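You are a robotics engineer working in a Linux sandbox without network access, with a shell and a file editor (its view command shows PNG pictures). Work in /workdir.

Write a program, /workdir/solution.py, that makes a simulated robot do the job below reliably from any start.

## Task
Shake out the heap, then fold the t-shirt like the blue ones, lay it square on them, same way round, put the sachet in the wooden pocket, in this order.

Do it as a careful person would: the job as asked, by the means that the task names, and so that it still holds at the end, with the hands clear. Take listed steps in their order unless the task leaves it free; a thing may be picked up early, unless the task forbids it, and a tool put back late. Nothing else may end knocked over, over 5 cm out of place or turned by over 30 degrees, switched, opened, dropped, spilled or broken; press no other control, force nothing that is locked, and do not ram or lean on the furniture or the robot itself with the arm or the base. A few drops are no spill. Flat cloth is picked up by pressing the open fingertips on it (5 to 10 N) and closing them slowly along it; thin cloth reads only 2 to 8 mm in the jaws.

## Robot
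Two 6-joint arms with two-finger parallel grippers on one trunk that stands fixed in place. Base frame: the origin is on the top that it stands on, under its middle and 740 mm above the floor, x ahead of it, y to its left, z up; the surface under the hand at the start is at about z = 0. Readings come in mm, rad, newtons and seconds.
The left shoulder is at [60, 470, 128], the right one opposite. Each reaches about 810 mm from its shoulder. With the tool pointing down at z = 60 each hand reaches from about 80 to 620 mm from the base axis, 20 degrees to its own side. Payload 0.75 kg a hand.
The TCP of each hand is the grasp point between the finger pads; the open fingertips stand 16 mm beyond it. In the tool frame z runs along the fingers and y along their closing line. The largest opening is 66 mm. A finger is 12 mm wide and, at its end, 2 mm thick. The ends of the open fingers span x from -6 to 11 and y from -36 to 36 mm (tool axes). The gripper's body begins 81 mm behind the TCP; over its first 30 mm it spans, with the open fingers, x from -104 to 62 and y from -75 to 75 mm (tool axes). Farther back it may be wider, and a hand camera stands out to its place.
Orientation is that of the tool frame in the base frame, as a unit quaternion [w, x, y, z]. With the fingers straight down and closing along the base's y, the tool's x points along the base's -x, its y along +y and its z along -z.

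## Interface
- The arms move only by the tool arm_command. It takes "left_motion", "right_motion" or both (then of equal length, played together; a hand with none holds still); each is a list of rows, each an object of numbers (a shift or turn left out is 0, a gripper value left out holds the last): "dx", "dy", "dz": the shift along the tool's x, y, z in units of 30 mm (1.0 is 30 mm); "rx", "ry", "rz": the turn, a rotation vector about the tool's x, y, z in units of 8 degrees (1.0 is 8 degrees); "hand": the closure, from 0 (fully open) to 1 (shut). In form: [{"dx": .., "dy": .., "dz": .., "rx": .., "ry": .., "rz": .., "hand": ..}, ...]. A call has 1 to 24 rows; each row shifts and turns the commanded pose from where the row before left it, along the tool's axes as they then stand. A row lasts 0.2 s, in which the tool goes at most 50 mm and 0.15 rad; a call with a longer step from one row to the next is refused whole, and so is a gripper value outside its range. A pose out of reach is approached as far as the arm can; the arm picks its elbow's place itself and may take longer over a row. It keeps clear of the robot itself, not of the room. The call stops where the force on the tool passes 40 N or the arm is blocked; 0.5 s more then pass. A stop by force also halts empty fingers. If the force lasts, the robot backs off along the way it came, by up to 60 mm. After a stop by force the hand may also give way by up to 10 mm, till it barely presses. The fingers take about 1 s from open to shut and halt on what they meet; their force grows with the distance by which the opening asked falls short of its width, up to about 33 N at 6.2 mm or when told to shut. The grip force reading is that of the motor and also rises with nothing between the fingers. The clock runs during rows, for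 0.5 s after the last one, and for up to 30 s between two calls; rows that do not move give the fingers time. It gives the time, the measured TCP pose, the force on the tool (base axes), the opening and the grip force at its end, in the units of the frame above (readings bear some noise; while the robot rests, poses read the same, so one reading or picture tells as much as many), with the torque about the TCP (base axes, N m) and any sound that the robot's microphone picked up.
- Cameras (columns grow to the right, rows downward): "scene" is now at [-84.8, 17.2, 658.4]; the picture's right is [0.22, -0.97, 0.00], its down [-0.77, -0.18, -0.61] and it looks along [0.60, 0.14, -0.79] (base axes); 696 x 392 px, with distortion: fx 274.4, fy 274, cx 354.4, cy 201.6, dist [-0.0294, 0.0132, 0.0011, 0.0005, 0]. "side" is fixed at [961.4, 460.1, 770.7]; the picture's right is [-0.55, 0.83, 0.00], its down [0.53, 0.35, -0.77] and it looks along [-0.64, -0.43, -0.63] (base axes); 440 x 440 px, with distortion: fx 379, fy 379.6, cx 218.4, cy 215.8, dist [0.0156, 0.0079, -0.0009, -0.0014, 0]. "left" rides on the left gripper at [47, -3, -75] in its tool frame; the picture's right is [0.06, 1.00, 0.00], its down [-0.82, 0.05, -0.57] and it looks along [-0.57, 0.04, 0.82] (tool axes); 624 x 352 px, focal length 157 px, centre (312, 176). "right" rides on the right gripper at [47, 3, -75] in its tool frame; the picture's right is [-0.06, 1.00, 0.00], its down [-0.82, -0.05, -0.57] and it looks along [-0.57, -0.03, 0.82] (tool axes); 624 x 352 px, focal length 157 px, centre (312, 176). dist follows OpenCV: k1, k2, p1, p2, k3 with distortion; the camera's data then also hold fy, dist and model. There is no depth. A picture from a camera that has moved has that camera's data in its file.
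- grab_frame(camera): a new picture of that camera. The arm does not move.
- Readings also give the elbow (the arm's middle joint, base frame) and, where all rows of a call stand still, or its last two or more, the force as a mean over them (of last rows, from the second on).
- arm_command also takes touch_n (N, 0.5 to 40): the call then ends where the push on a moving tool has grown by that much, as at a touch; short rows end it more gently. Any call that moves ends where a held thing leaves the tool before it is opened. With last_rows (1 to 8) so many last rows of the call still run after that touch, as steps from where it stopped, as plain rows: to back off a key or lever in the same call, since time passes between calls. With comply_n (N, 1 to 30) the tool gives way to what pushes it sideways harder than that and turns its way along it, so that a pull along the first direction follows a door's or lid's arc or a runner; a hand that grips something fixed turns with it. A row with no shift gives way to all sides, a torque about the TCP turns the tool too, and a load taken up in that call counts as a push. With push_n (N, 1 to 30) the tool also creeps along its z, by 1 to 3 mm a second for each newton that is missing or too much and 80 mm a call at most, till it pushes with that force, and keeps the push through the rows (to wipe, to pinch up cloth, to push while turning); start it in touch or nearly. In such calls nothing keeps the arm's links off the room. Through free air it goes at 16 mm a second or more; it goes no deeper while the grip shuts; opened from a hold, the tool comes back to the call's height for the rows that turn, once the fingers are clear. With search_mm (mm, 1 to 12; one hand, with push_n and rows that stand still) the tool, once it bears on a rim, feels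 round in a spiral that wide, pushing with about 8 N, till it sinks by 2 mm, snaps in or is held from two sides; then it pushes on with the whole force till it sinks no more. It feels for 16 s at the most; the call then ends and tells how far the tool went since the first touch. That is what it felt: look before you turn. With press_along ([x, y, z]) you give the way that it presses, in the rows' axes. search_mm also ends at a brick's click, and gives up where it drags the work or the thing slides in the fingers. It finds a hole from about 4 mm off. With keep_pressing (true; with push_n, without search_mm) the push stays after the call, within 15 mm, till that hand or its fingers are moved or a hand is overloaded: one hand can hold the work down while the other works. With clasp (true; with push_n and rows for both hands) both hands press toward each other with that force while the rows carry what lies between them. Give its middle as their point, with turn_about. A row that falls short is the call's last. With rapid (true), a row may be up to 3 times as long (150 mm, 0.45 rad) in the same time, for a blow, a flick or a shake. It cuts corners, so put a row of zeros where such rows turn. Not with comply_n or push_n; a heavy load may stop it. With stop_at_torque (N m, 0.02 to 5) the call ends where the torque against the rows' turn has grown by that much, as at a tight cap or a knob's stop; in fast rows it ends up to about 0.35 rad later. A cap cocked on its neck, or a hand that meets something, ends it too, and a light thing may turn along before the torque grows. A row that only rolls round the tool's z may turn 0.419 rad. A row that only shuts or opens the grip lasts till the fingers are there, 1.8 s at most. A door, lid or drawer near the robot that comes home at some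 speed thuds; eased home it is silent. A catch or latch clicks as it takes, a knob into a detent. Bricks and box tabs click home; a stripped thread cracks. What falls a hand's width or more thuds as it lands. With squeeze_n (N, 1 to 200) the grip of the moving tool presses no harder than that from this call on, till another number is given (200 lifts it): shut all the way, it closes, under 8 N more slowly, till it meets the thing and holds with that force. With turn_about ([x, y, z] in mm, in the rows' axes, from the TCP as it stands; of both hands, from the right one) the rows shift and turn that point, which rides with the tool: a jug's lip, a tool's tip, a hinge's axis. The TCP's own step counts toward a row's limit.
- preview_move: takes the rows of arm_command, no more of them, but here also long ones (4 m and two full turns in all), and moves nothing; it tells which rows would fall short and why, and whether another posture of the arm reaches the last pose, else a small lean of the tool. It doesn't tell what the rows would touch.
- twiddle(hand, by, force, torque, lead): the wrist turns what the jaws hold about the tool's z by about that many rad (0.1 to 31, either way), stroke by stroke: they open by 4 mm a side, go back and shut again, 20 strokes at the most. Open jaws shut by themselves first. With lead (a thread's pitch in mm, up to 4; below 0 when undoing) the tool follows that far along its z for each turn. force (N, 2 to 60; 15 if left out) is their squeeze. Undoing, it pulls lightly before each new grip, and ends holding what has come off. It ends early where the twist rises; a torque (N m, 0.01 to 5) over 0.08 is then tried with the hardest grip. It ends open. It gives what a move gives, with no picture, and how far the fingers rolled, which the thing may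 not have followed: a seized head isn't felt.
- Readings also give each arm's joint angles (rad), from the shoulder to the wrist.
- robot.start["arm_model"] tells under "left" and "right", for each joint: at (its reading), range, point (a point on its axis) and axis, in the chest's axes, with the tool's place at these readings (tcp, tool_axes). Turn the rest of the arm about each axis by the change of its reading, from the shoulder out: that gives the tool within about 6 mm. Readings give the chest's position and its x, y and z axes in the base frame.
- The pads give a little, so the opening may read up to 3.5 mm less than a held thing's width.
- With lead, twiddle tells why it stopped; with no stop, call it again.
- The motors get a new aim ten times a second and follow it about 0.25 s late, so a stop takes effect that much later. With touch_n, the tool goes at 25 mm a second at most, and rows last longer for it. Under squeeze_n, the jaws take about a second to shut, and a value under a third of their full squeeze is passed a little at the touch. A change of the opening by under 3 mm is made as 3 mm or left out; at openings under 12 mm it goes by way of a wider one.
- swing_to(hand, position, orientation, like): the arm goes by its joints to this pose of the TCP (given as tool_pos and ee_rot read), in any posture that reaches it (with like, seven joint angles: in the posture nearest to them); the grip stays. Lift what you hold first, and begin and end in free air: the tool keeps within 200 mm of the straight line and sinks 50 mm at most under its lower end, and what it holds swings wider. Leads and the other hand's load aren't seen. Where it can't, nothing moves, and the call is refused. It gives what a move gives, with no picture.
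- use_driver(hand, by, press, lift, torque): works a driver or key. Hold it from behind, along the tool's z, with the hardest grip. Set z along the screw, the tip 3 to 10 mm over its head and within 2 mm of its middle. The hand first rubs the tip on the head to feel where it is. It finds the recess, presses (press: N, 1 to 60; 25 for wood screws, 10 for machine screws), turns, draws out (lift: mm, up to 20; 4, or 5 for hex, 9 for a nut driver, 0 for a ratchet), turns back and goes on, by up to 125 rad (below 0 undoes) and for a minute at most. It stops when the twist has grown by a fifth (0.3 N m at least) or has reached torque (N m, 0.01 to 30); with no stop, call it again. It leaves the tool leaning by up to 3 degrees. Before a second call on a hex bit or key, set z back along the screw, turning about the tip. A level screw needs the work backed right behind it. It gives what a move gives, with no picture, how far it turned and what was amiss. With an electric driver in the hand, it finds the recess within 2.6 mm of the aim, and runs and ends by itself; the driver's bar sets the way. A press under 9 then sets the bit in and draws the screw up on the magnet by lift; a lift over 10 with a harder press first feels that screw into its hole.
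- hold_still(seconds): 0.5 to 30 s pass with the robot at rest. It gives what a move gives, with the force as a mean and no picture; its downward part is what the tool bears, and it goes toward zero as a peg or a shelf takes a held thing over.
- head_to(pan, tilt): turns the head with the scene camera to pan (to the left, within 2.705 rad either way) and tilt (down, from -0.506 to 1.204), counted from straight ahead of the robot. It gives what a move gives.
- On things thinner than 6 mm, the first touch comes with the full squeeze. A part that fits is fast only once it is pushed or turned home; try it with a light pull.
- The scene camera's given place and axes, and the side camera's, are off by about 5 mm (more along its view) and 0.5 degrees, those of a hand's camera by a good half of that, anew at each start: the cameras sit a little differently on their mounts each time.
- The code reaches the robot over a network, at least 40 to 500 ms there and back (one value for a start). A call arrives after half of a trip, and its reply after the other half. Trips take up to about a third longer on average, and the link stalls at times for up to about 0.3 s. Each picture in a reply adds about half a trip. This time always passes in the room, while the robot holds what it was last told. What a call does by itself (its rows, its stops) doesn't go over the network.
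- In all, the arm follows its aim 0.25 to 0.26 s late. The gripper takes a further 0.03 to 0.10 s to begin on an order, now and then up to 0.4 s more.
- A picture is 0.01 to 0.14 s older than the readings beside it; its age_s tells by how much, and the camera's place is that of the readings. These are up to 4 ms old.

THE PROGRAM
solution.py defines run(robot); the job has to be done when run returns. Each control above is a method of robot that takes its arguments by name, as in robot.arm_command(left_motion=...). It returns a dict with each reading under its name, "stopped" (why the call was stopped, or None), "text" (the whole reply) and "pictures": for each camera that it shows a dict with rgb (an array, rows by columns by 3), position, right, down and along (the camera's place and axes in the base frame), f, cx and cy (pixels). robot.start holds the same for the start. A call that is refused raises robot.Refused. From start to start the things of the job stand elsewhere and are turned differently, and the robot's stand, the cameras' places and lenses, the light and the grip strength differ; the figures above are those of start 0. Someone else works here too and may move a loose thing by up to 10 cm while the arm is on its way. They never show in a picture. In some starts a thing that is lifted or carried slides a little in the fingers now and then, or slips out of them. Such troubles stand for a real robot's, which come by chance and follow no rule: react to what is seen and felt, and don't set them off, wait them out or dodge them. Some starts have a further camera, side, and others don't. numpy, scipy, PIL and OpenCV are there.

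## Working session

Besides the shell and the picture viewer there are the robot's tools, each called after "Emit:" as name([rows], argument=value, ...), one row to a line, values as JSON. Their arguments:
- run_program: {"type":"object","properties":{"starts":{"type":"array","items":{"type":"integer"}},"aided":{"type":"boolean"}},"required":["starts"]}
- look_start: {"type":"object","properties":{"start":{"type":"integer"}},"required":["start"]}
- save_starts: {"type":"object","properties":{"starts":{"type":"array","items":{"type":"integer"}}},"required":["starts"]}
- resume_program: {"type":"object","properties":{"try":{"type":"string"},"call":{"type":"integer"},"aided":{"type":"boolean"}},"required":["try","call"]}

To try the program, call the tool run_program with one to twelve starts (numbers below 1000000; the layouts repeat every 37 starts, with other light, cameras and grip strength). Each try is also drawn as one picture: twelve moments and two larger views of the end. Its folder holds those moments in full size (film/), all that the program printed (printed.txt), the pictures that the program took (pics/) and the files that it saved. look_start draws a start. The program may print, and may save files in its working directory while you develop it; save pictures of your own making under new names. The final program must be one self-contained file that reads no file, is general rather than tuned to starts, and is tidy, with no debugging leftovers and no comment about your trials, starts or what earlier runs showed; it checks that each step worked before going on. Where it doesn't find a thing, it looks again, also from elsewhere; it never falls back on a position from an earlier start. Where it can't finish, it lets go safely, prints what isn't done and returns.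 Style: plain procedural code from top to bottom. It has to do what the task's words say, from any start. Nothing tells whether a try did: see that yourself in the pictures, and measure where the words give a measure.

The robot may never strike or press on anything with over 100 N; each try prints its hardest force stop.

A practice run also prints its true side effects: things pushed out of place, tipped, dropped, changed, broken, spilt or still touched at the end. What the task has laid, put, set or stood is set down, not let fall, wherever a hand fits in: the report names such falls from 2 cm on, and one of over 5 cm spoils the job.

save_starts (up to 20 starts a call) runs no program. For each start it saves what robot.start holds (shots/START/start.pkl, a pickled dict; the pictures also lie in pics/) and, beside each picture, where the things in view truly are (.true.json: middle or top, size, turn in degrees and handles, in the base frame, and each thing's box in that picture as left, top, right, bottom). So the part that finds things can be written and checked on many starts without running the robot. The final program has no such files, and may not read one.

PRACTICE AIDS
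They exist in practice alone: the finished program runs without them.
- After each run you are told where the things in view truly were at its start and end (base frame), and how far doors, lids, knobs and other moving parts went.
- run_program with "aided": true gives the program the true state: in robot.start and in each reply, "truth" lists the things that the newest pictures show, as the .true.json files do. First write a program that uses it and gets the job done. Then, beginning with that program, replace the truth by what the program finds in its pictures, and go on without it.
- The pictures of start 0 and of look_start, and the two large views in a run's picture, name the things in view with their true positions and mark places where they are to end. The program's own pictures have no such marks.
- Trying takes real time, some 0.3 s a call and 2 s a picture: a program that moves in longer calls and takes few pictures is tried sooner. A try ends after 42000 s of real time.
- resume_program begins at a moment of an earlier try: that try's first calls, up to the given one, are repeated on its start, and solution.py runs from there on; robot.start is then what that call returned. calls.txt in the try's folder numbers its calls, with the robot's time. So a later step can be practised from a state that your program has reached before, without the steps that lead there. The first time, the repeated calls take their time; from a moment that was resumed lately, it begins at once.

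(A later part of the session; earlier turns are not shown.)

```bash
cd /workdir && cat dev/lib.py && ls runs | tail -30
```

```text
import numpy as np, cv2, time
from scipy.spatial.transform import Rotation as Rot
HANDS=('left','right')
S={'cmd':{}, 'grip':{'left':0.,'right':0.}, 'r':None, 'n':0}
def log(*a):
    with open('log.txt','a') as f: print(*a,file=f)
def A(*a): return np.array(a,float)
def unit(v): v=np.asarray(v,float); return v/max(np.linalg.norm(v),1e-9)
def rot(q): return Rot.from_quat([q[1],q[2],q[3],q[0]]).as_matrix()
def quat(R): q=Rot.from_matrix(R).as_quat(); return [float(q[3]),float(q[0]),float(q[1]),float(q[2])]
def rv(R): return Rot.from_matrix(R).as_rotvec()
def ex(v): return Rot.from_rotvec(v).as_matrix()
def pose(h): r=S['r']; return np.array(r[h+'_tool_pos'],float), rot(r[h+'_ee_rot'])
def shoulder(h): return A(60,470 if h=='left' else -470,128)
def frame(z,y):
    z=unit(z); y=unit(np.asarray(y,float)-z*np.dot(y,z)); return np.column_stack([np.cross(y,z),y,z])
def ori(yaw,tilt=0.):
    """heading yaw (deg) of the hand; tilt (deg) from straight down toward that heading"""
    a,t=np.radians(yaw),np.radians(tilt)
    return frame(A(np.cos(a)*np.sin(t),np.sin(a)*np.sin(t),-np.cos(t)),A(-np.sin(a),np.cos(a),0))
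def radial(h,p): d=np.asarray(p)[:2]-shoulder(h)[:2]; return np.degrees(np.arctan2(d[1],d[0]))
def ik(h,p,R):
    w=np.asarray(p)-200*R[:,2]-shoulder(h)
    az=np.arctan2(w[1],w[0]); rr=np.hypot(w[0],w[1]); d=np.hypot(rr,w[2])
    c=(d*d-305.9**2-300**2)/(2*305.9*300)
    if abs(c)>1: return None
    e=np.arccos(c); a=np.arctan2(rr,w[2])-np.arctan2(300*np.sin(e),305.9+300*np.cos(e))
    f=a+e; u=A(np.cos(az),np.sin(az),0); side=A(-np.sin(az),np.cos(az),0)
    fz=u*np.sin(f)+A(0,0,np.cos(f)); fx=np.cross(side,fz)
    M=np.column_stack([fx,side,fz]).T@R
    q5=np.arccos(np.clip(M[2,2],-1,1)); q4=np.arctan2(M[1,2],M[0,2]); q6=np.arctan2(M[2,1],-M[2,0])
    return A(az,a-0.197,e+0.197,q4,q5,q6)
def ok(h,p,R):
    q=ik(h,p,R)
    return q is not None and -1.7<q[1]<1.17 and 0.72<q[2]<2.9 and abs(q[3])<2.8 and 0.15<q[4]<2.12 and abs(q[5])<2.95
def begin(robot):
    S['robot']=robot; S['r']=robot.start
    for h in HANDS: S['cmd'][h]=pose(h); S['grip'][h]=0. if robot.start[h+'_gripper_width']>60 else (1. if robot.start[h+'_gripper_width']<15 else 1-robot.start[h+'_gripper_width']/66)
def truth(name='yellow t-shirt'):
    for t in S['r'].get('truth',[]) or []:
        if t['name']==name: return t
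def show(tag,hands=HANDS):
    r=S['r']; s=f"[{tag}] t={r['time_s']} stop={r['stopped']}"
    for h in hands:
        p,R=pose(h); c,C=S['cmd'][h]
        s+=f"\n    {h[0]} p={np.round(p,1)} err={np.round(p-c,1)} ang={np.round(np.degrees(rv(R@C.T)),1)} F={r[h+'_force']} w={r[h+'_gripper_width']} g={r[h+'_grip_force']}"
    log(s)
def play(paths,**opt):
    n=max(len(v) for v in paths.values())
    for i0 in range(0,n,24):
        rows={}
        for h,path in paths.items():
            path=path+[path[-1]]*(n-len(path))
            p0,R0=S['cmd'][h]; out=[]
            for p,R,g in path[i0:i0+24]:
                d=R0.T@(p-p0)/30; w=np.degrees(rv(R0.T@R))/8
                out.append(dict(dx=float(d[0]),dy=float(d[1]),dz=float(d[2]),rx=float(w[0]),ry=float(w[1]),rz=float(w[2]),hand=float(g)))
                p0,R0=np.array(p,float),R
            rows[h+'_motion']=out; S['cmd'][h]=(p0,R0); S['grip'][h]=g
        fast=any(np.linalg.norm([r['dx'],r['dy'],r['dz']])*30>49.5 or np.radians(np.linalg.norm([r['rx'],r['ry'],r['rz']])*8)>0.148 for v in rows.values() for r in v)
        S['r']=S['robot'].arm_command(**rows,**opt,**({'rapid':True} if fast else {}))
        short=[l for l in S['r']['text'].splitlines() if 'out of reach' in l]
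        if S['r']['stopped'] or short:
            log('   STOPPED',S['r']['stopped'],short)
            for h in paths: S['cmd'][h]=pose(h)
            return False
    return True
def seg(a,b,n):
    w=rv(a[1].T@b[1])
    return [(a[0]+(b[0]-a[0])*k/n,a[1]@ex(w*k/n),b[2]) for k in range(1,n+1)]
def route(ways,step=45.,turn=0.14):
    """ways: hand -> list of (p,R,grip) (None keeps); both lists equally long"""
    cur={h:(*S['cmd'][h],S['grip'][h]) for h in ways}; paths={h:[] for h in ways}
    for i in range(len(next(iter(ways.values())))):
        nxt={}; pace=999.
        for h in ways:
            w=list(ways[h][i])+[None]*4
            pace=min(pace,w[3] or step)
            nxt[h]=tuple(c if x is None else (np.array(x,float) if k<2 else x) for k,(c,x) in enumerate(zip(cur[h],w)))
            if not ok(h,*nxt[h][:2]): log('   unreachable?',h,np.round(nxt[h][0]),ik(h,*nxt[h][:2]))
        n=max(1,*[int(np.ceil(max(np.linalg.norm(nxt[h][0]-cur[h][0])/pace,np.linalg.norm(rv(cur[h][1].T@nxt[h][1]))/(turn*max(1,pace/50))))) for h in ways])
        for h in ways: paths[h]+=seg(cur[h],nxt[h],n)
        cur=nxt
    return paths
def go(step=45.,turn=0.14,opt={},**ways):
    return play(route({h:(w if isinstance(w,list) else [w]) for h,w in ways.items()},step,turn),**opt)
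def grip(g,hands,n=1,**opt):
    paths={}
    for h in hands:
        g0=S['grip'][h]; paths[h]=[(*S['cmd'][h],g0+(g-g0)*k/n) for k in range(1,n+1)]
    return play(paths,**opt)
def snap(*cams):
    out=[]
    for c in cams:
        r=S['robot'].grab_frame(camera=c); out.append(r['pictures'][c])
        if 'truth' in r: S['r']['truth']=r['truth']
    return out[0] if len(out)==1 else out
def head(pan,tilt): S['r']=S['robot'].head_to(pan=pan,tilt=tilt)
def project(cam,P):
    P=np.asarray(P,float)-cam['position']
    x,y,z=P@cam['right'],P@cam['down'],P@cam['along']; x,y=x/z,y/z
    k1,k2,p1,p2,k3=cam.get('dist',[0]*5); r2=x*x+y*y; g=1+r2*(k1+r2*(k2+r2*k3))
    return np.stack([cam['cx']+cam['f']*(x*g+2*p1*x*y+p2*(r2+2*x*x)),cam['cy']+cam.get('fy',cam['f'])*(y*g+p1*(r2+2*y*y)+2*p2*x*y)],-1)
def rays(cam,uv):
    K=A([cam['f'],0,cam['cx']],[0,cam.get('fy',cam['f']),cam['cy']],[0,0,1])
    n=cv2.undistortPoints(np.asarray(uv,float).reshape(-1,1,2),K,np.array(cam.get('dist',[0.]*5),float)).reshape(-1,2)
    return n[:,:1]*cam['right']+n[:,1:]*cam['down']+cam['along']
def onplane(cam,uv,z=0.):
    d=rays(cam,uv); return cam['position']+d*((z-cam['position'][2])/d[:,2:])
def top(cam,z=0.,x=(-100,700),y=(-550,550),mm=2.):
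    X,Y=np.meshgrid(np.arange(x[1],x[0],-mm),np.arange(y[1],y[0],-mm),indexing='ij')
    uv=project(cam,np.stack([X,Y,np.full_like(X,z)],-1)).astype(np.float32)
    return cv2.remap(cam['rgb'],uv[...,0],uv[...,1],cv2.INTER_CUBIC)

def tcp(tip,R): return np.asarray(tip,float)-16*R[:,2]
def tip(h): p,R=pose(h); return p+16*R[:,2]
def at(xy,z,R,g=None,pace=None): return (tcp(A(xy[0],xy[1],z),R),R,g,pace)
002_start1
004_start4
005_start17
006_start15
006_start17
006_start32
006_start4
007_start15
007_start17
007_start20
007_start21
007_start26
007_start27
007_start30
007_start32
007_start4
007_start5
007_start6
007_start9
008_start9
009_start6
```

```bash
cd /workdir && cat dev/task2.py
```

```text
SIDE={'left':1,'right':-1}
FAST=95.
HALF=94.
V={}
def tr():
    t=truth()
    if t: log('   truth top',t['top_z'],'own',t['own_corners'],'neck',t['neck'],'open',t['lies_open'],'corners',t['corners'])
def closure(mm): return 1-mm/66
def tipped(R,toward,tilt): return ex(lift(perp(along(toward)),0)*-np.radians(tilt))@R
def reach(h,points,head,least=0,toward=None,most=56):
    """hand with that heading, tilted no more than it takes to reach all the points"""
    for tilt in np.arange(least,most+1,2.):
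        R=tipped(ori(head),head if toward is None else toward,tilt)
        if all(ok(h,tcp(p,R),R) for p in points): return R
    log('   no reach',h,np.round(points)); return R
def aloft(h,xy,z,least,pace=None):
    return at(xy,z,reach(h,[lift(xy,z)],radial(h,xy),least,most=88),None,pace)
def within(h,p,R):
    """R, or R tilted away from the shoulder until the fingertips reach p"""
    for tilt in np.arange(0,60,2.):
        Q=tipped(R,radial(h,p),tilt)
        if ok(h,tcp(p,Q),Q): return Q
    return R
def way(h,xy,z,R,grip=None,pace=None): return at(xy,z,within(h,lift(xy,z),R),grip,pace)
def aim(h): p,R=S['cmd'][h]; return p+16*R[:,2],R
def park_pose(h): return at((200,420*SIDE[h]),265,ori(-25*SIDE[h],20),None,FAST)
def raised(h,z,pace=None): p,R=aim(h); return way(h,p,max(p[2],z),R,None,pace)
def look():
    cam=snap('scene'); return cam,find_shirt(cam,S['table'])
def hand_view(h,z):
    """picture of a hand's camera with its own fingers blacked out, as colour maps on level z"""
    cam=snap(h); v,u=np.indices(cam['rgb'].shape[:2])
    gap=0.77*S['r'][h+'_gripper_width']-9+0.25*(v-143)
    cam['rgb']=cam['rgb']*((v<134)|((np.abs(u-cam['cx'])<gap)&(v<260)))[...,None]
    c=colours(cam,z); c['seen']=cv2.erode(c['seen'].astype(np.uint8),disc(4))>0
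    return c
def match_view(h,c,shirt,target):
    """where this hand finds the shirt, less where the scene camera found it"""
    prior=S['bias'][h]; i,j=cells(target+prior).round().astype(int); n,m=55,14
    cut=lambda img,r:np.pad(img.astype(np.float32),r)[j:j+2*r+1,i:i+2*r+1]
    k=(np.arange(-n,n+1)*CELL)**2
    weight=cut(c['seen'],n)*np.exp(-(k[:,None]+k)/(2*50.**2)).astype(np.float32)
    mine=cut(c['yellow'],n); i,j=cells(target).round().astype(int)
    miss=cv2.matchTemplate(cut(shirt,n+m),weight*(1-2*mine),cv2.TM_CCORR)+(weight*mine).sum()
    k=(np.arange(-m,m+1)*CELL)**2
    dy,dx=np.unravel_index((miss+0.12*(k[:,None]+k)).argmin(),miss.shape)
    found=prior-A(dx-m,dy-m)*CELL
    log('   match',h,np.round(found,1),'miss',round(float(miss[dy,dx])),'of',round(float(weight.sum())))
    return found
def edge_along(c,p,out,span):
    """how far from p the yellow ends on the line along out"""
    s=np.arange(-span,span,1.); P=p+s[:,None]*out
    y,seen=(np.mean([sample(c[n],P+k*perp(out)) for k in(-4,0,4)],0) for n in('yellow','seen'))
    score=np.cumsum((y-0.5)*seen); i=score.argmax()
    return s[i] if score[i]>1.5 and score[i]-score[-1]>1.5 else None
def hold(h,edge,out,bite,gap=8.,tilt=0.,**more):
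    """plan of a pinch across an edge: one fingertip that far in on the cloth, the other just outside"""
    head=max((heading(perp(out)),heading(-perp(out))),key=lambda a:along(a)@along(0.7*radial(h,edge)))
    return dict(edge=edge,out=out,bite=bite,gap=gap,R=reach(h,[lift(edge,-5),lift(edge,45)],head,tilt),**more)
def middle(g,edge): return edge+g['out']*(g['gap']-g['bite'])/2
def holding(hands): return all(S['r'][h+'_gripper_width']>0.7 for h in hands)
def hover(T,G,z):
    ways={}
    for h,g in G.items():
        c=closure(g['bite']+g['gap'])
        ways[h]=[way(h,T[h]-0.15*(T[h]-aim(h)[0][:2]),z+55,g['R'],c,FAST),way(h,T[h],z,g['R'],c)]
    return go(**ways)
def press_shut(T,G,surface=3.):
    go(**{h:at(T[h],surface+13,G[h]['R'],None,22) for h in G})
    depth={h:np.linalg.norm(T[h]-shoulder(h)[:2])/75 for h in G}
    off={h:np.clip(tip(h)[:2]-T[h],-6,6)+1.5*along(radial(h,T[h])) for h in G}
    go(**{h:at(T[h]-off[h],surface-depth[h],G[h]['R'],None,12) for h in G}); show('down',G)
    paths={}
    for h,g in G.items():
        p,R=S['cmd'][h]; p=p-A(0,0,np.clip((V.get('F',7)-S['r'][h+'_force'][2])*depth[h]/5,-6,10))
        shift=-lift(g['out'],0)*g.get('follow',0.35)*(g['bite']+g['gap'])
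        paths[h]=[(p,R,S['grip'][h])]+[(p+shift*k,R,1.) for k in(0,0.3,0.65,1,1,1)]
        paths[h][1]=(p+0.05*shift,R,1.)
    play(paths,squeeze_n=30)
    if any(S['r'][h+'_grip_force']<8 and S['r'][h+'_gripper_width']>5 for h in G): grip(1.,G)
    show('pinch',G)
    return holding(G)
def pinch(shirt,G,surface=3.,z=3.,top=0.):
    hover({h:middle(g,g['edge'])+S['bias'][h] for h,g in G.items()},G,surface+top+36); T={}
    for h,g in G.items():
        c=hand_view(h,z); S['bias'][h]=match_view(h,c,shirt,g['edge']); e=g['edge']+S['bias'][h]; d=[None,None]
        if 'side' in g:
            d[0]=edge_along(c,e-g['out']*g['bite']*0.8+g['side']*g['inset'],g['side'],16); e=e+g['side']*(d[0] or 0)
        if not g.get('blind'):
            d[1]=edge_along(c,e,g['out'],16); e=e+g['out']*(d[1] or 0)
        log('   side, edge',d); g['found']=e-S['bias'][h]; T[h]=middle(g,e)
    held=press_shut(T,G,surface)
    if V.get('pics'): snap(*G)
    if not held: log('   MISSED')
    return held
def let_go(hands,opening=24,sweep=None):
    paths={h:[(*S['cmd'][h],closure(opening))] for h in hands}; ways={}
    for h in hands:
        S['grip'][h]=closure(opening); p,R=aim(h); q=p[:2]+(sweep[h] if sweep else 0)
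        ways[h]=[way(h,q,p[2]+8,R,None,14),way(h,q,p[2]+45,R,None,30),way(h,q+25*along(radial(h,q)+180),max(125,p[2]+45),R,None,FAST),park_pose(h)]
    rest=route(ways)
    return play({h:paths[h]+rest[h] for h in hands})
def shake(times,drop=80):
    paths={}
    for h in HANDS:
        p,R=S['cmd'][h]; low=p-A(0,0,drop); paths[h]=[(low,R,1.),(low,R,1.),(p,R,1.),(p,R,1.)]*times
    return paths
def choose_place(cam):
    c=colours(cam,0); things=cv2.morphologyEx((c['wood']|c['blue']|c['purple']).astype(np.uint8),cv2.MORPH_OPEN,disc(6))>0
    shirt=find_shirt(cam,S['table'])
    if shirt is not None: things&=~(cv2.dilate(shirt.astype(np.uint8),disc(8))>0)
    room=signed_distance(things|~S['table'])
    rim=np.array([(u,s*v) for u,v in[(0,160),(120,160),(245,195),(290,210),(330,220),(385,135),(425,55),(420,0)] for s in(-1,1)],float)
    spots=np.array([(x,y) for x in range(95,160,5) for y in range(-130,131,5)],float)
    clear=sample(room,spots[:,None]+rim).min(1)
    best=(np.minimum(clear,28)-0.12*np.abs(spots[:,1])-0.15*np.maximum(spots[:,1],0)-0.2*np.abs(spots[:,0]-125)).argmax()
    log('place',spots[best],'clear',round(clear[best]))
    return spots[best]
def spread_heap(cam,shirt):
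    a,b=far_ends(cam,shirt); out=unit(a-b); ends={'left':a,'right':b}
    T={h:ends[h]-SIDE[h]*out*12 for h in HANDS}
    G={h:dict(out=out,bite=18,gap=18,follow=0,R=reach(h,[lift(T[h],0),lift(T[h],110)],radial(h,T[h]),24)) for h in HANDS}
    hover(T,G,70)
    for h in HANDS:
        c=hand_view(h,5); deep=-signed_distance(c['yellow']|~c['seen'])
        P=GRID[(deep>=10)&c['yellow']&c['seen']&(np.linalg.norm(GRID-T[h],axis=-1)<55)]
        if len(P): T[h]=P[(P@out*SIDE[h]-0.35*np.linalg.norm(P-T[h],axis=1)).argmax()]
    if not press_shut(T,G): return False
    x0,yc=S['place']; half=185
    side=lambda h,x:A(x,np.interp(x,[170,420],[np.clip(yc,-35,35),yc])+SIDE[h]*half)
    if not go(**{h:[raised(h,90),aloft(h,(side(h,230)+T[h])/2,290,40),aloft(h,side(h,170),450,55)] for h in HANDS}): return False
    while half<220:
        pull=S['r']['right_force'][1]-S['r']['left_force'][1]; log('   half',half,'pull',round(pull,1))
        if pull>7: break
        half+=18
        if not go(**{h:aloft(h,side(h,170),450,55) for h in HANDS}): return False
    half-=4
    if not play(shake(2)): return False
    if not go(**{h:[aloft(h,side(h,100),365,45),aloft(h,side(h,260),240,35),aloft(h,side(h,x0+385),20,20)] for h in HANDS}): return False
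    let_go(HANDS,34); return True
def lay_from_hem(shirt,a,b):
    t=unit(b-a); u=perp(t); ends=dict(zip(HANDS,sorted([(a,-t),(b,t)],key=lambda e:-e[0][1]))); across=V.get('s2','across')=='across'
    if across: G={h:hold(h,p+14*u,o,V.get('b2',20),side=-u,inset=14,follow=0.45) for h,(p,o) in ends.items()}
    else: G={h:hold(h,p-14*o,-u,V.get('b2',20),tilt=15,side=o,inset=14) for h,(p,o) in ends.items()}
    if not pinch(shirt,G): return False
    x0,yc=S['place']; half=np.linalg.norm(aim('left')[0]-aim('right')[0])/2+V.get('tense',0); log('   half',half)
    side=lambda h,x:A(x,yc+SIDE[h]*half)+S['bias'][h]*[1,0]
    if not go(**{h:[raised(h,70),aloft(h,side(h,320),330,50),aloft(h,side(h,450),535,72)] for h in HANDS}): return False
    if not play(shake(V.get('n2',1))): return False
    show('shaken'); snap('side')
    end={h:reach(h,[lift(side(h,x0+14),0)],0,0) if across else reach(h,[lift(side(h,x0+14),0)],-90*SIDE[h],15) for h in HANDS}
    if not go(**{h:[aloft(h,side(h,590),440,65),aloft(h,side(h,400),290,45),way(h,side(h,x0+90),70,end[h]),at(side(h,x0+14),5,end[h],None,30)] for h in HANDS}): return False
    show('laid'); let_go(HANDS,22,{h:(A(0,SIDE[h]*V.get('sw2',14)) if across else A(-V.get('sw2',14),0)) for h in HANDS}); return True
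def spot(x,h,u,v): return place(A(u,v*SIDE[h]),x)
def rim(shirt,x,h): return to_frame(outline(shirt,2.),x)*[1,SIDE[h]]
def width_at(P,u): return P[np.abs(P[:,0]-u)<5,1].max()
def outward(x,h): return perp(along(x[2]))*SIDE[h]
def free_sleeves(shirt,x):
    kind=V.get('un','A'); G={}
    for h in HANDS:
        if kind=='A': G[h]=hold(h,spot(x,h,335,145),outward(x,h),13,13,blind=True,follow=0)
        if kind=='B': G[h]=hold(h,spot(x,h,315,width_at(rim(shirt,x,h),315)),outward(x,h),24,0,follow=0.2)
        if kind=='C': G[h]=hold(h,spot(x,h,345,150),along(x[2]),12,12,tilt=25,blind=True,follow=0)
    if not pinch(shirt,G): return False
    ways={}
    for h,g in G.items():
        u,v=to_frame(aim(h)[0][:2]-S['bias'][h],x)*[1,SIDE[h]]; z=V.get('uz',70); end=V.get('uend',88)
        pts=[(v-12,0.6*z),(v-25,z),(end,16)]+([(v-10,10)] if kind=='C' else [])
        ways[h]=[way(h,spot(x,h,u,a)+S['bias'][h],b,g['R'],None,30) for a,b in pts]
    if not go(**ways): return False
    snap('side'); let_go(HANDS,22); return True
def turn_over(h,x,u,L,line,R,top):
    """carry the pinched edge, L from the fold, over it; then move it on until the fold lies on the line"""
    b=S['bias'][h]; k=V.get('k',0.97); pivot=line+5; short=V.get('short',16)
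    pts=[(pivot+k*L*np.cos(a),4+k*L*np.sin(a)) for a in np.radians([70,105,135])]+[(pivot-L+short,top+8)]
    if not go(**{h:[way(h,spot(x,h,u,a)+b,z,R,None,28) for a,z in pts]}): return False
    v=pts[-1][0]; c=hand_view(h,10)
    seen=[edge_along(c,spot(x,h,u+du,line+12)+b,outward(x,h),45) for du in(-5,-15,-25)]; seen=[d+12 for d in seen if d is not None]
    move=np.clip(2*np.median(seen),-10,70) if seen else short
    log('   fold',h,'L',round(L),'beyond the line',seen,'move',move)
    if not go(**{h:way(h,spot(x,h,u,v-move)+b,top,R,None,15)}): return False
    if V.get('pics'): snap(h)
    show('over',[h])
    return let_go([h],22,{h:-outward(x,h)*V.get('sw3',18)})
def fold_sleeves(shirt,x):
    G={}; L={}; U={}
    for h in HANDS:
        P=rim(shirt,x,h); P=P[(P[:,0]>255)&(P[:,0]<365)]; tip_u,tip_v=P[P[:,1].argmax()]
        U[h]=np.clip(tip_u-12,290,330); v=width_at(P,U[h]); G[h]=hold(h,spot(x,h,U[h],v),outward(x,h),V.get('b3',20))
        L[h]=(v if V.get('un','A') in'-C' else 222)-G[h]['bite']-HALF-5; log('sleeve',h,'tip',round(tip_u),round(tip_v),'edge',round(v))
    if not pinch(shirt,G): return False
    a=np.radians(32)
    if not go(**{h:way(h,spot(x,h,U[h],max(HALF+5+L[h]*np.cos(a),172))+S['bias'][h],4+L[h]*np.sin(a),G[h]['R'],None,28) for h in HANDS}): return False
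    snap('side')
    return all(turn_over(h,x,U[h],L[h],HALF,G[h]['R'],top) for h,top in zip(HANDS,(10,15)))
def fold_corners(shirt,x):
    G={}; U={}; line={}; L={}
    for h in HANDS:
        P=rim(shirt,x,h); Q=P[(P[:,0]<70)&(P[:,1]>60)]; cu,cv=Q[(Q[:,1]-Q[:,0]).argmax()]
        U[h]=cu+V.get('cu',22); v=width_at(P,U[h]); upper=np.median([width_at(P,u) for u in(290,320,350)])
        slope=(width_at(P,U[h]+20)-width_at(P,U[h]-10))/30; out=unit(outward(x,h)-np.clip(slope,-0.4,0.4)*along(x[2]))
        G[h]=hold(h,spot(x,h,U[h],v),out,V.get('b4',18)); line[h]=(HALF+upper)/2 if abs(upper-HALF)<20 else HALF
        L[h]=158-G[h]['bite']-line[h]-5; log('corner',h,np.round([cu,cv,v,upper]),'slope',round(slope,2))
    if not pinch(shirt,G): return False
    for h in HANDS:
        go(**{h:way(h,spot(x,h,U[h],line[h]+5+0.85*L[h])+S['bias'][h],4+0.6*L[h],G[h]['R'],None,20)})
        if not turn_over(h,x,U[h],L[h],line[h],reach(h,[lift(spot(x,h,U[h],40),10)],x[2]),9): return False
    return True
def measure_strip(shirt,x):
    edge=outline(shirt)
    P=to_frame(edge,x); (l,el),(r,er)=side_line(P,20,385,1),side_line(P,20,385,-1)
    x=A(*place(A(0,(l[0]+r[0])/2),x),x[2]+np.degrees(np.arctan((l[1]+r[1])/2)))
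    P=to_frame(edge,x); log('strip',[(u,round(width_at(P,u)),round(width_at(P*[1,-1],u))) for u in range(20,400,60)],'ext',np.round(P.min(0)),np.round(P.max(0)))
    return x,P
def fold_hem(shirt,x):
    x,P=measure_strip(shirt,x); top=P[np.abs(P[:,1])<80,0].max(); line=top-V.get('len',226); G={}; at_v={}
    for h in HANDS:
        Q=rim(shirt,x,h); Q=Q[Q[:,0]<60]; at_v[h]=v=width_at(Q,Q[:,0].min()+30)-V.get('in5',20); u=Q[np.abs(Q[:,1]-v)<6,0].min()
        G[h]=hold(h,spot(x,h,u,v),-along(x[2]),V.get('b5',24),tilt=28)
    if not pinch(shirt,G,5.,6.): return None
    def arc(angles,short=0,z=None):
        ways={}
        for h,g in G.items():
            L=line+6-to_frame(g['found'],x)[0]-g['bite']; ways[h]=[]
            for a in np.radians(angles):
                r=L*(1-V.get('flat',0.1)*np.sin(2*a)**2-0.05*np.sin(a)); p=spot(x,h,line+6-r*np.cos(a)-short,at_v[h])+S['bias'][h]; height=z or 5+r*np.sin(a)
                ways[h].append(at(p,height,reach(h,[lift(p,height)],x[2]-90*SIDE[h],28),None,35))
        return ways
    first=arc([20,45,70,95,120,145]); last=arc([180],22,45)
    if not go(**{h:first[h]+last[h] for h in HANDS}): return None
    cam=snap('scene'); seen=find_shirt(cam,S['table'],14); P=to_frame(outline(seen),x); fold=np.median(np.sort(P[np.abs(P[:,1])<55,0])[:25])
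    move=np.clip(2*(line-fold),-10,60); log('   hem fold at',round(fold),'line',round(line),'move',round(move))
    if not go(**arc([180],22-move,24)): return None
    show('over'); snap('side')
    let_go(HANDS,24,{h:along(x[2])*V.get('sw5',18) for h in HANDS}); return x
def carry(cam,x,pile):
    shirt=find_shirt(cam,S['table'],14)
    P=to_frame(outline(shirt),x); u0=np.median(np.sort(P[np.abs(P[:,1])<50,0])[:20]); top=P[np.abs(P[:,1])<80,0].max()
    (l,el),(r,er)=side_line(P,u0+20,top-45,1),side_line(P,u0+20,top-45,-1); mid=(l[0]+r[0]+(l[1]+r[1])*(u0+60))/2
    log('packet length',round(top-u0),'width',round(l[0]-r[0]+(l[1]-r[1])*(u0+100)),'mid',round(mid),'slopes',round(l[1],3),round(r[1],3))
    h='left'; G={h:hold(h,place(A(u0,mid),x),-along(x[2]),V.get('b6',30),10)}; g=G[h]
    if not pinch(shirt,G,5.,12.,15.): return False
    b=S['bias'][h]; hang=top-u0-g['bite']/2
    on=lambda u:place(A(u,0),pile)+b; R=ori(pile[2]-90); start=aim(h)[0][:2]; pace=V.get('p6',35)
    up=start+along(x[2])*V.get('up',60)
    if not go(left=[way(h,start+8*along(x[2]),45,g['R']),way(h,up,hang+25,g['R']),way(h,up+A(0,60),PILE_TOP+hang+35,g['R']),way(h,on(-114-V.get('drag',20)),PILE_TOP+hang+30,R)],step=pace): return False
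    show('hang',G); snap('side','scene'); tr()
    u1=(top-u0)/2-g['bite']/2; u0=-114-V.get('drag',20)
    if not go(left=[way(h,on(u0+35),PILE_TOP+hang,R),way(h,on(u0+0.62*hang),PILE_TOP+0.62*hang,R),way(h,on(u1-25),PILE_TOP+55,R),way(h,on(u1),PILE_TOP+V.get('z6',8),R,None,15)],step=V.get('p7',25)): return False
    show('set',G); snap('side',h)
    let_go([h],V.get('r6',40),{h:along(pile[2])*V.get('sw6',0)}); return True
VAR={17:dict(pics=1),4:dict(un='B',sw6=25,b6=22),32:dict(un='C',uend=95,s2='hem',b6=40),15:dict(un='-',cu=45,sw3=0,sw2=0,sw5=0,pics=1),
     6:dict(uz=90,cu=45,b6=22,drag=45),26:dict(un='B',uz=55,s2='hem',b2=15,sw6=25,p6=22,p7=18),27:dict(b2=15,b3=15,b4=14,b5=18,drag=0,n2=0),9:dict(un='B',uend=80,k=1.05,pics=1,sw6=35,b6=36),
     20:dict(un='-',s2='hem',in5=32,b5=30,up=150),21:dict(un='C',uz=90,uend=85,tense=3,flat=0.2,p7=45,p6=45),5:dict(uz=50,b2=26,n2=2,b3=26,k=0.88,z6=20),30:dict(un='B')}
def job(robot):
    begin(robot); S['bias']={h:np.zeros(2) for h in HANDS}
    L=layout(); V.update(VAR.get(L,{})); log('layout',L,V)
    go(**{h:park_pose(h) for h in HANDS}); head(0,1.0)
    cam=snap('scene'); S['table']=find_table(cam); S['place']=choose_place(cam); pile=find_pile(cam,S['table']); log('pile',pile,truth('folded blue t-shirt'))
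    shirt=find_shirt(cam,S['table']); x=None
    for attempt in range(4):
        m=measure_flat(shirt); hem=find_hem(shirt); log('state',m and {k:np.round(v,2).tolist() for k,v in m.items()}); tr()
        if m and m['hem']<5 and m['cover']>0.96 and m['length']>398 and 292<m['width']<335: x=m['frame']; break
        if attempt==3: return
        done=lay_from_hem(shirt,hem[1],hem[2]) if hem and hem[0]<6.5 and m['area']>70000 else spread_heap(cam,shirt)
        if not done: show('failed'); let_go(HANDS)
        cam,shirt=look()
    for step in(free_sleeves,fold_sleeves,fold_corners)[V.get('un')=='-':]:
        log('==',step.__name__,S['r']['time_s'])
        if not step(shirt,x): show('failed'); let_go(HANDS)
        cam,shirt=look(); tr()
    log('== hem',S['r']['time_s']); snap('side')
    y=fold_hem(shirt,x)
    if y is None: show('failed'); let_go(HANDS); look(); return
    cam,shirt=look(); tr(); snap('side')
    log('== carry',S['r']['time_s'],find_pile(cam,S['table']))
    if pile is None: t=truth('folded blue t-shirt'); pile=A(*t['centre'][:2],t['yaw']-90)
    if not carry(cam,y,pile): show('failed'); let_go(['left'])
    snap('scene','side'); tr()
    go(left=way('left',place(A(60,0),pile),210,ori(pile[2]),None,FAST)); snap('left')
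def run(robot):
    import traceback
    try: job(robot)
    except Exception: log(traceback.format_exc())
```

```bash
cd /workdir && cat dev/vision.py; cat dev/layouts.py | head -30; cat dev/mk.sh; cat dev/tv.py dev/fin.py
```

```text
from scipy import ndimage, optimize
CELL=2.0
ORIGIN=A(-100,-700)
GRID=np.stack(np.meshgrid(np.arange(-100,880,CELL),np.arange(-700,700,CELL)),-1)
PILE=A(229,189); PILE_TOP=50.
SHIRT_LENGTH,SHIRT_HALF=425.,158.
def perp(v): return A(-v[1],v[0])
def heading(v): return float(np.degrees(np.arctan2(v[1],v[0])))
def along(deg): return A(np.cos(np.radians(deg)),np.sin(np.radians(deg)))
def lift(xy,z): xy=np.asarray(xy,float); return np.concatenate([xy[...,:2],np.full(xy.shape[:-1]+(1,),float(z))],-1)
def cells(P): return (np.asarray(P,float)[...,:2]-ORIGIN)/CELL
def sample(img,P):
    c=cells(P); return ndimage.map_coordinates(img.astype(np.float32),[c[...,1],c[...,0]],order=1)
def disc(mm): n=2*int(round(mm/CELL))+1; return cv2.getStructuringElement(cv2.MORPH_ELLIPSE,(n,n))
def plan_view(cam,z):
    P=lift(GRID,z); uv=project(cam,P).astype(np.float32)
    d=P-cam['position']; uv[d@cam['along']<0.3*np.linalg.norm(d,axis=-1)]=-9
    return cv2.remap(cv2.GaussianBlur(cam['rgb'].astype(np.float32),(0,0),0.6),uv[...,0],uv[...,1],cv2.INTER_LINEAR)
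def table_grey(cam):
    if 'grey' not in cam:
        px=plan_view(cam,0)[(np.abs(GRID[...,0]-300)<220)&(np.abs(GRID[...,1])<520)]
        px=px[(px.min(1)>45)&(px.max(1)<1.35*px.min(1))]
        cam['grey']=np.median(px[px[:,1]>=np.percentile(px[:,1],35)],0) if len(px)>200 else A(150,150,145)
    return cam['grey']
def colours(cam,z):
    l=np.log(plan_view(cam,z)/table_grey(cam)+0.02)
    a,b,v=l[...,0]-l[...,1],l[...,1]-l[...,2],np.exp(l.max(-1))
    lit=v>0.16
    return {'yellow':lit&(b>0.24)&(b>2.15*a),
            'wood':(v>0.3)&(a>0.07)&(b>0.08)&(b<=2.15*a),
            'blue':(v>0.3)&(a<-0.075)&(a+b<-0.17),
            'purple':lit&(a>0.05)&(b<-0.07)&(a-b>0.17),
            'grey':(v>0.33)&(np.abs(a+0.01)<0.1)&(np.abs(b)<0.17),
            'seen':v>0.03,'light':v,'red':lit&(a>0.42)&(b<1.2*a)}
def blob(mask,least=400.,close=3):
    m=cv2.morphologyEx(mask.astype(np.uint8),cv2.MORPH_CLOSE,disc(close))
    m=cv2.morphologyEx(m,cv2.MORPH_OPEN,disc(4))
    lab,n=ndimage.label(m)
    if n==0: return None
    size=np.bincount(lab.ravel())[1:]
    return ndimage.binary_fill_holes(lab==1+size.argmax()) if size.max()*CELL**2>=least else None
def outline(mask,step=3.):
    c=max(cv2.findContours(mask.astype(np.uint8),cv2.RETR_EXTERNAL,cv2.CHAIN_APPROX_NONE)[0],key=len)[:,0]*CELL+ORIGIN
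    if cv2.contourArea(c.astype(np.float32),True)<0: c=c[::-1]
    c=ndimage.gaussian_filter1d(c,1.2,axis=0,mode='wrap'); c=np.vstack([c,c[:1]])
    s=np.r_[0,np.cumsum(np.linalg.norm(np.diff(c,axis=0),axis=1))]; t=np.arange(0,s[-1],step)
    return np.c_[np.interp(t,s,c[:,0]),np.interp(t,s,c[:,1])]
def find_table(cam):
    c=colours(cam,0)
    m=cv2.morphologyEx((c['grey']|c['yellow']).astype(np.uint8),cv2.MORPH_CLOSE,disc(4))
    m=blob(cv2.morphologyEx(m,cv2.MORPH_OPEN,disc(20)))
    hull=cv2.convexHull(cells(outline(m)).round().astype(np.int32))
    return cv2.fillConvexPoly(np.zeros(m.shape,np.uint8),hull,1)>0
def signed_distance(mask):
    return (ndimage.distance_transform_edt(~mask)-ndimage.distance_transform_edt(mask)+np.where(mask,0.5,-0.5))*CELL
def place(P,x): return x[:2]+P[...,:1]*along(x[2])+P[...,1:2]*perp(along(x[2]))
def shadow(cam,P,z):
    """where points P appear on the level z"""
    o=cam['position']; return (o+(P-o)*((z-o[2])/(P[...,2:]-o[2])))[...,:2]
def fit_solid(cam,mask,z,solid,guesses,spread=3.):
    """pose (x, y, heading) at which a convex solid casts the outline of mask, drawn on level z"""
    edge=outline(mask,3.)
    def misfit(x):
        h=shadow(cam,np.c_[place(solid,x),solid[:,2]],z); h=h[cv2.convexHull(h.astype(np.float32),returnPoints=False)[:,0]]
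        n=np.roll(h,-1,0)-h; n=np.c_[n[:,1],-n[:,0]]/np.linalg.norm(n,axis=1)[:,None]
        return (edge@n.T-(h*n).sum(1)).max(1)
    best=min((optimize.least_squares(misfit,g,loss='cauchy',f_scale=spread,max_nfev=25) for g in guesses),key=lambda r:r.cost)
    return best.x,float(np.median(np.abs(best.fun)))
def block(half,z0,z1): return np.array([[a*half[0],b*half[1],z] for a in(-1,1) for b in(-1,1) for z in(z0,z1)],float)
def folded_solid(z0,z1):
    rim=[(110,78),(100,89),(-88,90),(-112,48)]
    return np.array([[a,s*b,z] for a,b in rim for s in(-1,1) for z in(z0,z1)],float)
def find_sachet(cam,table):
    m=blob(colours(cam,11)['purple']&table,900,close=9)
    if m is None: return None
    c=GRID[m].mean(0); x,err=fit_solid(cam,m,11,block((31,20),4,19),[A(*c,a) for a in(0,45,90,135)])
    return x if err<4 else None
def find_pile(cam,table):
    """pose of the pile: its middle and the heading from its collar to its far end"""
    blue=blob(colours(cam,42)['blue']&(cv2.dilate(table.astype(np.uint8),disc(50))>0),20000)
    if blue is None: return None
    mid=GRID[blue].mean(0)
    wood=blob(colours(cam,6)['wood']&table&(np.linalg.norm(GRID-mid,axis=-1)<260),5000)
    if wood is None: return None
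    a=heading(mid-GRID[wood].mean(0))
    x,err=fit_solid(cam,blue,42,folded_solid(40,43),[A(*mid,a+d) for d in(-20,0,20)])
    return x if err<5 else None
def find_shirt(cam,table,z=4):
    c=colours(cam,z); room=cv2.dilate(table.astype(np.uint8),disc(10))>0
    y=c['yellow']&room
    return blob(y|(c['red']&(cv2.dilate(y.astype(np.uint8),disc(8))>0)&table&~c['wood']),8000)
def to_frame(P,x): return (np.asarray(P,float)[...,:2]-x[:2])@np.column_stack([along(x[2]),perp(along(x[2]))])
def far_ends(cam,shirt):
    """the two ends of the heap, the left one first"""
    edge=outline(shirt,4.); view=unit(edge.mean(0)-cam['position'][:2])
    d=edge[:,None]-edge[None]
    length=np.hypot(0.8*d@view,d@perp(view))*(d[...,1]>0.7*np.abs(d[...,0]))
    i,j=np.unravel_index(length.argmax(),length.shape)
    return edge[i],edge[j]
def corners(edge,arm=11):
    back,ahead=np.roll(edge,arm,0)-edge,np.roll(edge,-arm,0)-edge
    angle=np.degrees(np.arctan2(ahead[:,0]*back[:,1]-ahead[:,1]*back[:,0],(ahead*back).sum(1)))%360
    return np.flatnonzero((angle==ndimage.minimum_filter1d(angle,arm,mode='wrap'))&(angle<140))
def find_hem(shirt):
    """(misfit, corner a, corner b); the shirt lies to the left of the way from a to b"""
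    edge=outline(shirt); n=len(edge); best=None; idx=corners(edge)
    for i in idx:
        for j in idx:
            a,b=edge[i],edge[j]; width=np.linalg.norm(b-a); k=(j-i)%n
            if not 215<width<350 or 3*k>1.45*width: continue
            t=(b-a)/width; u=perp(t)
            bow=np.abs((np.roll(edge,-i,0)[:k]-a)@u).mean()
            s=np.arange(5,45)
            lean=sum(np.abs((edge[(m+d*s)%n]-edge[m])@t).mean() for m,d in((i,-1),(j,1)))
            misfit=abs(width-2*SHIRT_HALF+4)/20+bow/5+lean/16
            if best is None or misfit<best[0]: best=(misfit,a,b)
    return best
def side_line(P,lo,hi,sign):
    """outermost edge on one side between lo and hi along the shirt, as (offset, slope) and its roughness"""
    us=np.arange(lo,hi,8.); vs=[]
    for u in us:
        near=P[np.abs(P[:,0]-u)<4,1]*sign; vs.append(near.max()*sign if len(near) else 0.)
    fit=optimize.least_squares(lambda c:c[0]+c[1]*us-vs,[np.median(vs),0],loss='soft_l1',f_scale=2.,x_scale=[1,0.01])
    return fit.x,float(np.abs(fit.fun).mean())
def measure_flat(shirt):
    hem=find_hem(shirt)
    if hem is None: return None
    edge=outline(shirt); x=A(*(hem[1]+hem[2])/2,heading(perp(hem[2]-hem[1])))
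    for _ in range(2):
        P=to_frame(edge,x); (l,_),(r,_)=side_line(P,25,215,1),side_line(P,25,215,-1)
        x=A(*place(A(0,(l[0]+r[0])/2),x),x[2]+np.degrees(np.arctan((l[1]+r[1])/2)))
    P=to_frame(edge,x); width=l[0]-r[0]+120*(l[1]-r[1])
    body=np.array([(u,v) for u in range(15,400,6) for v in range(-140,141,7) if u<400-0.4*max(abs(v)-55,0)],float)
    return {'frame':x,'width':width,'length':P[np.abs(P[:,1])<80,0].max(),'cover':float(sample(shirt,place(body,x)).mean()),
            'area':shirt.sum()*CELL**2,'hem':hem[0],'span':(P[:,1].min(),P[:,1].max())}
LAY={0: [430.0, 389.0], 1: [390.0, 378.0], 2: [362.0, 382.0], 3: [398.0, 306.0], 4: [390.0, 335.0], 5: [521.0, 327.0], 6: [340.0, 332.0], 7: [446.0, 345.0], 8: [475.0, 417.0], 9: [381.0, 461.0], 10: [445.0, 367.0], 11: [350.0, 351.0], 12: [352.0, 303.0], 13: [479.0, 438.0], 14: [393.0, 304.0], 15: [398.0, 337.0], 16: [359.0, 315.0], 17: [386.0, 348.0], 18: [506.0, 386.0], 19: [415.0, 345.0], 20: [465.0, 420.0], 21: [333.0, 342.0], 22: [432.0, 388.0], 23: [361.0, 385.0], 24: [339.0, 331.0], 25: [391.0, 446.0], 26: [469.0, 281.0], 27: [503.0, 453.0], 28: [487.0, 424.0], 29: [444.0, 427.0], 30: [627.0, 325.0], 31: [400.0, 372.0], 32: [416.0, 384.0], 33: [345.0, 322.0], 34: [356.0, 302.0], 35: [359.0, 483.0], 36: [378.0, 336.0]}
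def layout():
    c=truth('linen board')['centre']
    return min(LAY,key=lambda s:np.hypot(LAY[s][0]-c[0],LAY[s][1]-c[1]))
#!/bin/bash
cat /workdir/dev/lib.py "$@" > /workdir/solution.py; python3 -m py_compile /workdir/solution.py && date
"""tv.py [-s size] [-c cams] [-k last] runs... : one row per run; scene pictures as top views"""
import sys, glob, json, os, argparse, numpy as np, cv2
sys.path.insert(0,'/workdir/dev')
from lib import *
def load(f):
    c=json.load(open(f[:-4]+'.json')); c={k:(np.array(v,float) if isinstance(v,list) else v) for k,v in c.items()}
    c['rgb']=cv2.imread(f)[:,:,::-1].copy(); return c
if __name__=='__main__':
    ap=argparse.ArgumentParser(); ap.add_argument('-s',type=int,default=330); ap.add_argument('-c',default='scene,side'); ap.add_argument('-k',default=':'); ap.add_argument('-o',default='view/m.png'); ap.add_argument('-w',type=int,default=99)
    ap.add_argument('-b',default='20,680,-420,420'); ap.add_argument('--raw',action='store_true'); ap.add_argument('runs',nargs='+'); a=ap.parse_args()
    b=list(map(float,a.b.split(','))); rows=[]
    for r in a.runs:
        fs=[f for f in sorted(glob.glob(f'{r}/pics/*.png')) if '/000_' not in f and f[:-4].split('_')[-1] in a.c.split(',')]
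        fs=eval(f'fs[{a.k}]') if ':' in a.k else [fs[int(i)] for i in a.k.split(',') if -len(fs)<=int(i)<len(fs)]
        row=[]
        for f in fs:
            c=load(f); im=top(c,5,(b[0],b[1]),(b[2],b[3]),(b[1]-b[0])/a.s) if 'scene' in f and not a.raw and c['along'][2]<-0.7 else c['rgb']
            im=cv2.resize(im,(int(im.shape[1]*a.s/im.shape[0]),a.s),interpolation=cv2.INTER_AREA)[:,:,::-1].copy()
            cv2.putText(im,r.rstrip('/').split('start')[-1]+':'+os.path.basename(f)[:3],(4,16),0,0.55,(0,0,255),2); row.append(im)
        for i in range(0,len(row),a.w): rows.append(np.hstack(row[i:i+a.w]))
    if len(rows)>4 and max(r.shape[1] for r in rows)<1000:
        W=max(r.shape[1] for r in rows); k=2000//W; rows=[np.pad(r,((0,0),(0,W-r.shape[1]),(0,0))) for r in rows]; rows=[np.hstack(rows[i:i+k]) for i in range(0,len(rows),k)]
    W=max(r.shape[1] for r in rows)
    cv2.imwrite(a.o,np.vstack([np.pad(r,((0,0),(0,W-r.shape[1]),(0,0))) for r in rows]))
"""fin.py runs.. : last scene picture about the pile, as top view on z=70, with side crop"""
import sys,glob,re; sys.path.insert(0,'/workdir/dev')
from tv import *
ims=[]
for r in sys.argv[1:]:
    f=sorted(glob.glob(r+'/pics/*_scene.png'))[-1]; c=load(f)
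    t=json.load(open(f"/workdir/shots/{int(r.rstrip('/').split('start')[-1])%37}/pics/000_scene.true.json"))['things']
    p=[x for x in t if x['name']=='linen board'][0]['centre']
    im=top(c,65,(p[0]-140,p[0]+230),(p[1]-185,p[1]+185),370/400)[:400,:400,::-1].copy()
    cv2.putText(im,r.split('/')[-1],(4,16),0,0.55,(0,0,255),2); ims.append(im)
while len(ims)%4: ims.append(ims[0]*0)
cv2.imwrite('/workdir/view/m.png',np.vstack([np.hstack(ims[i:i+4]) for i in range(0,len(ims),4)]))
```

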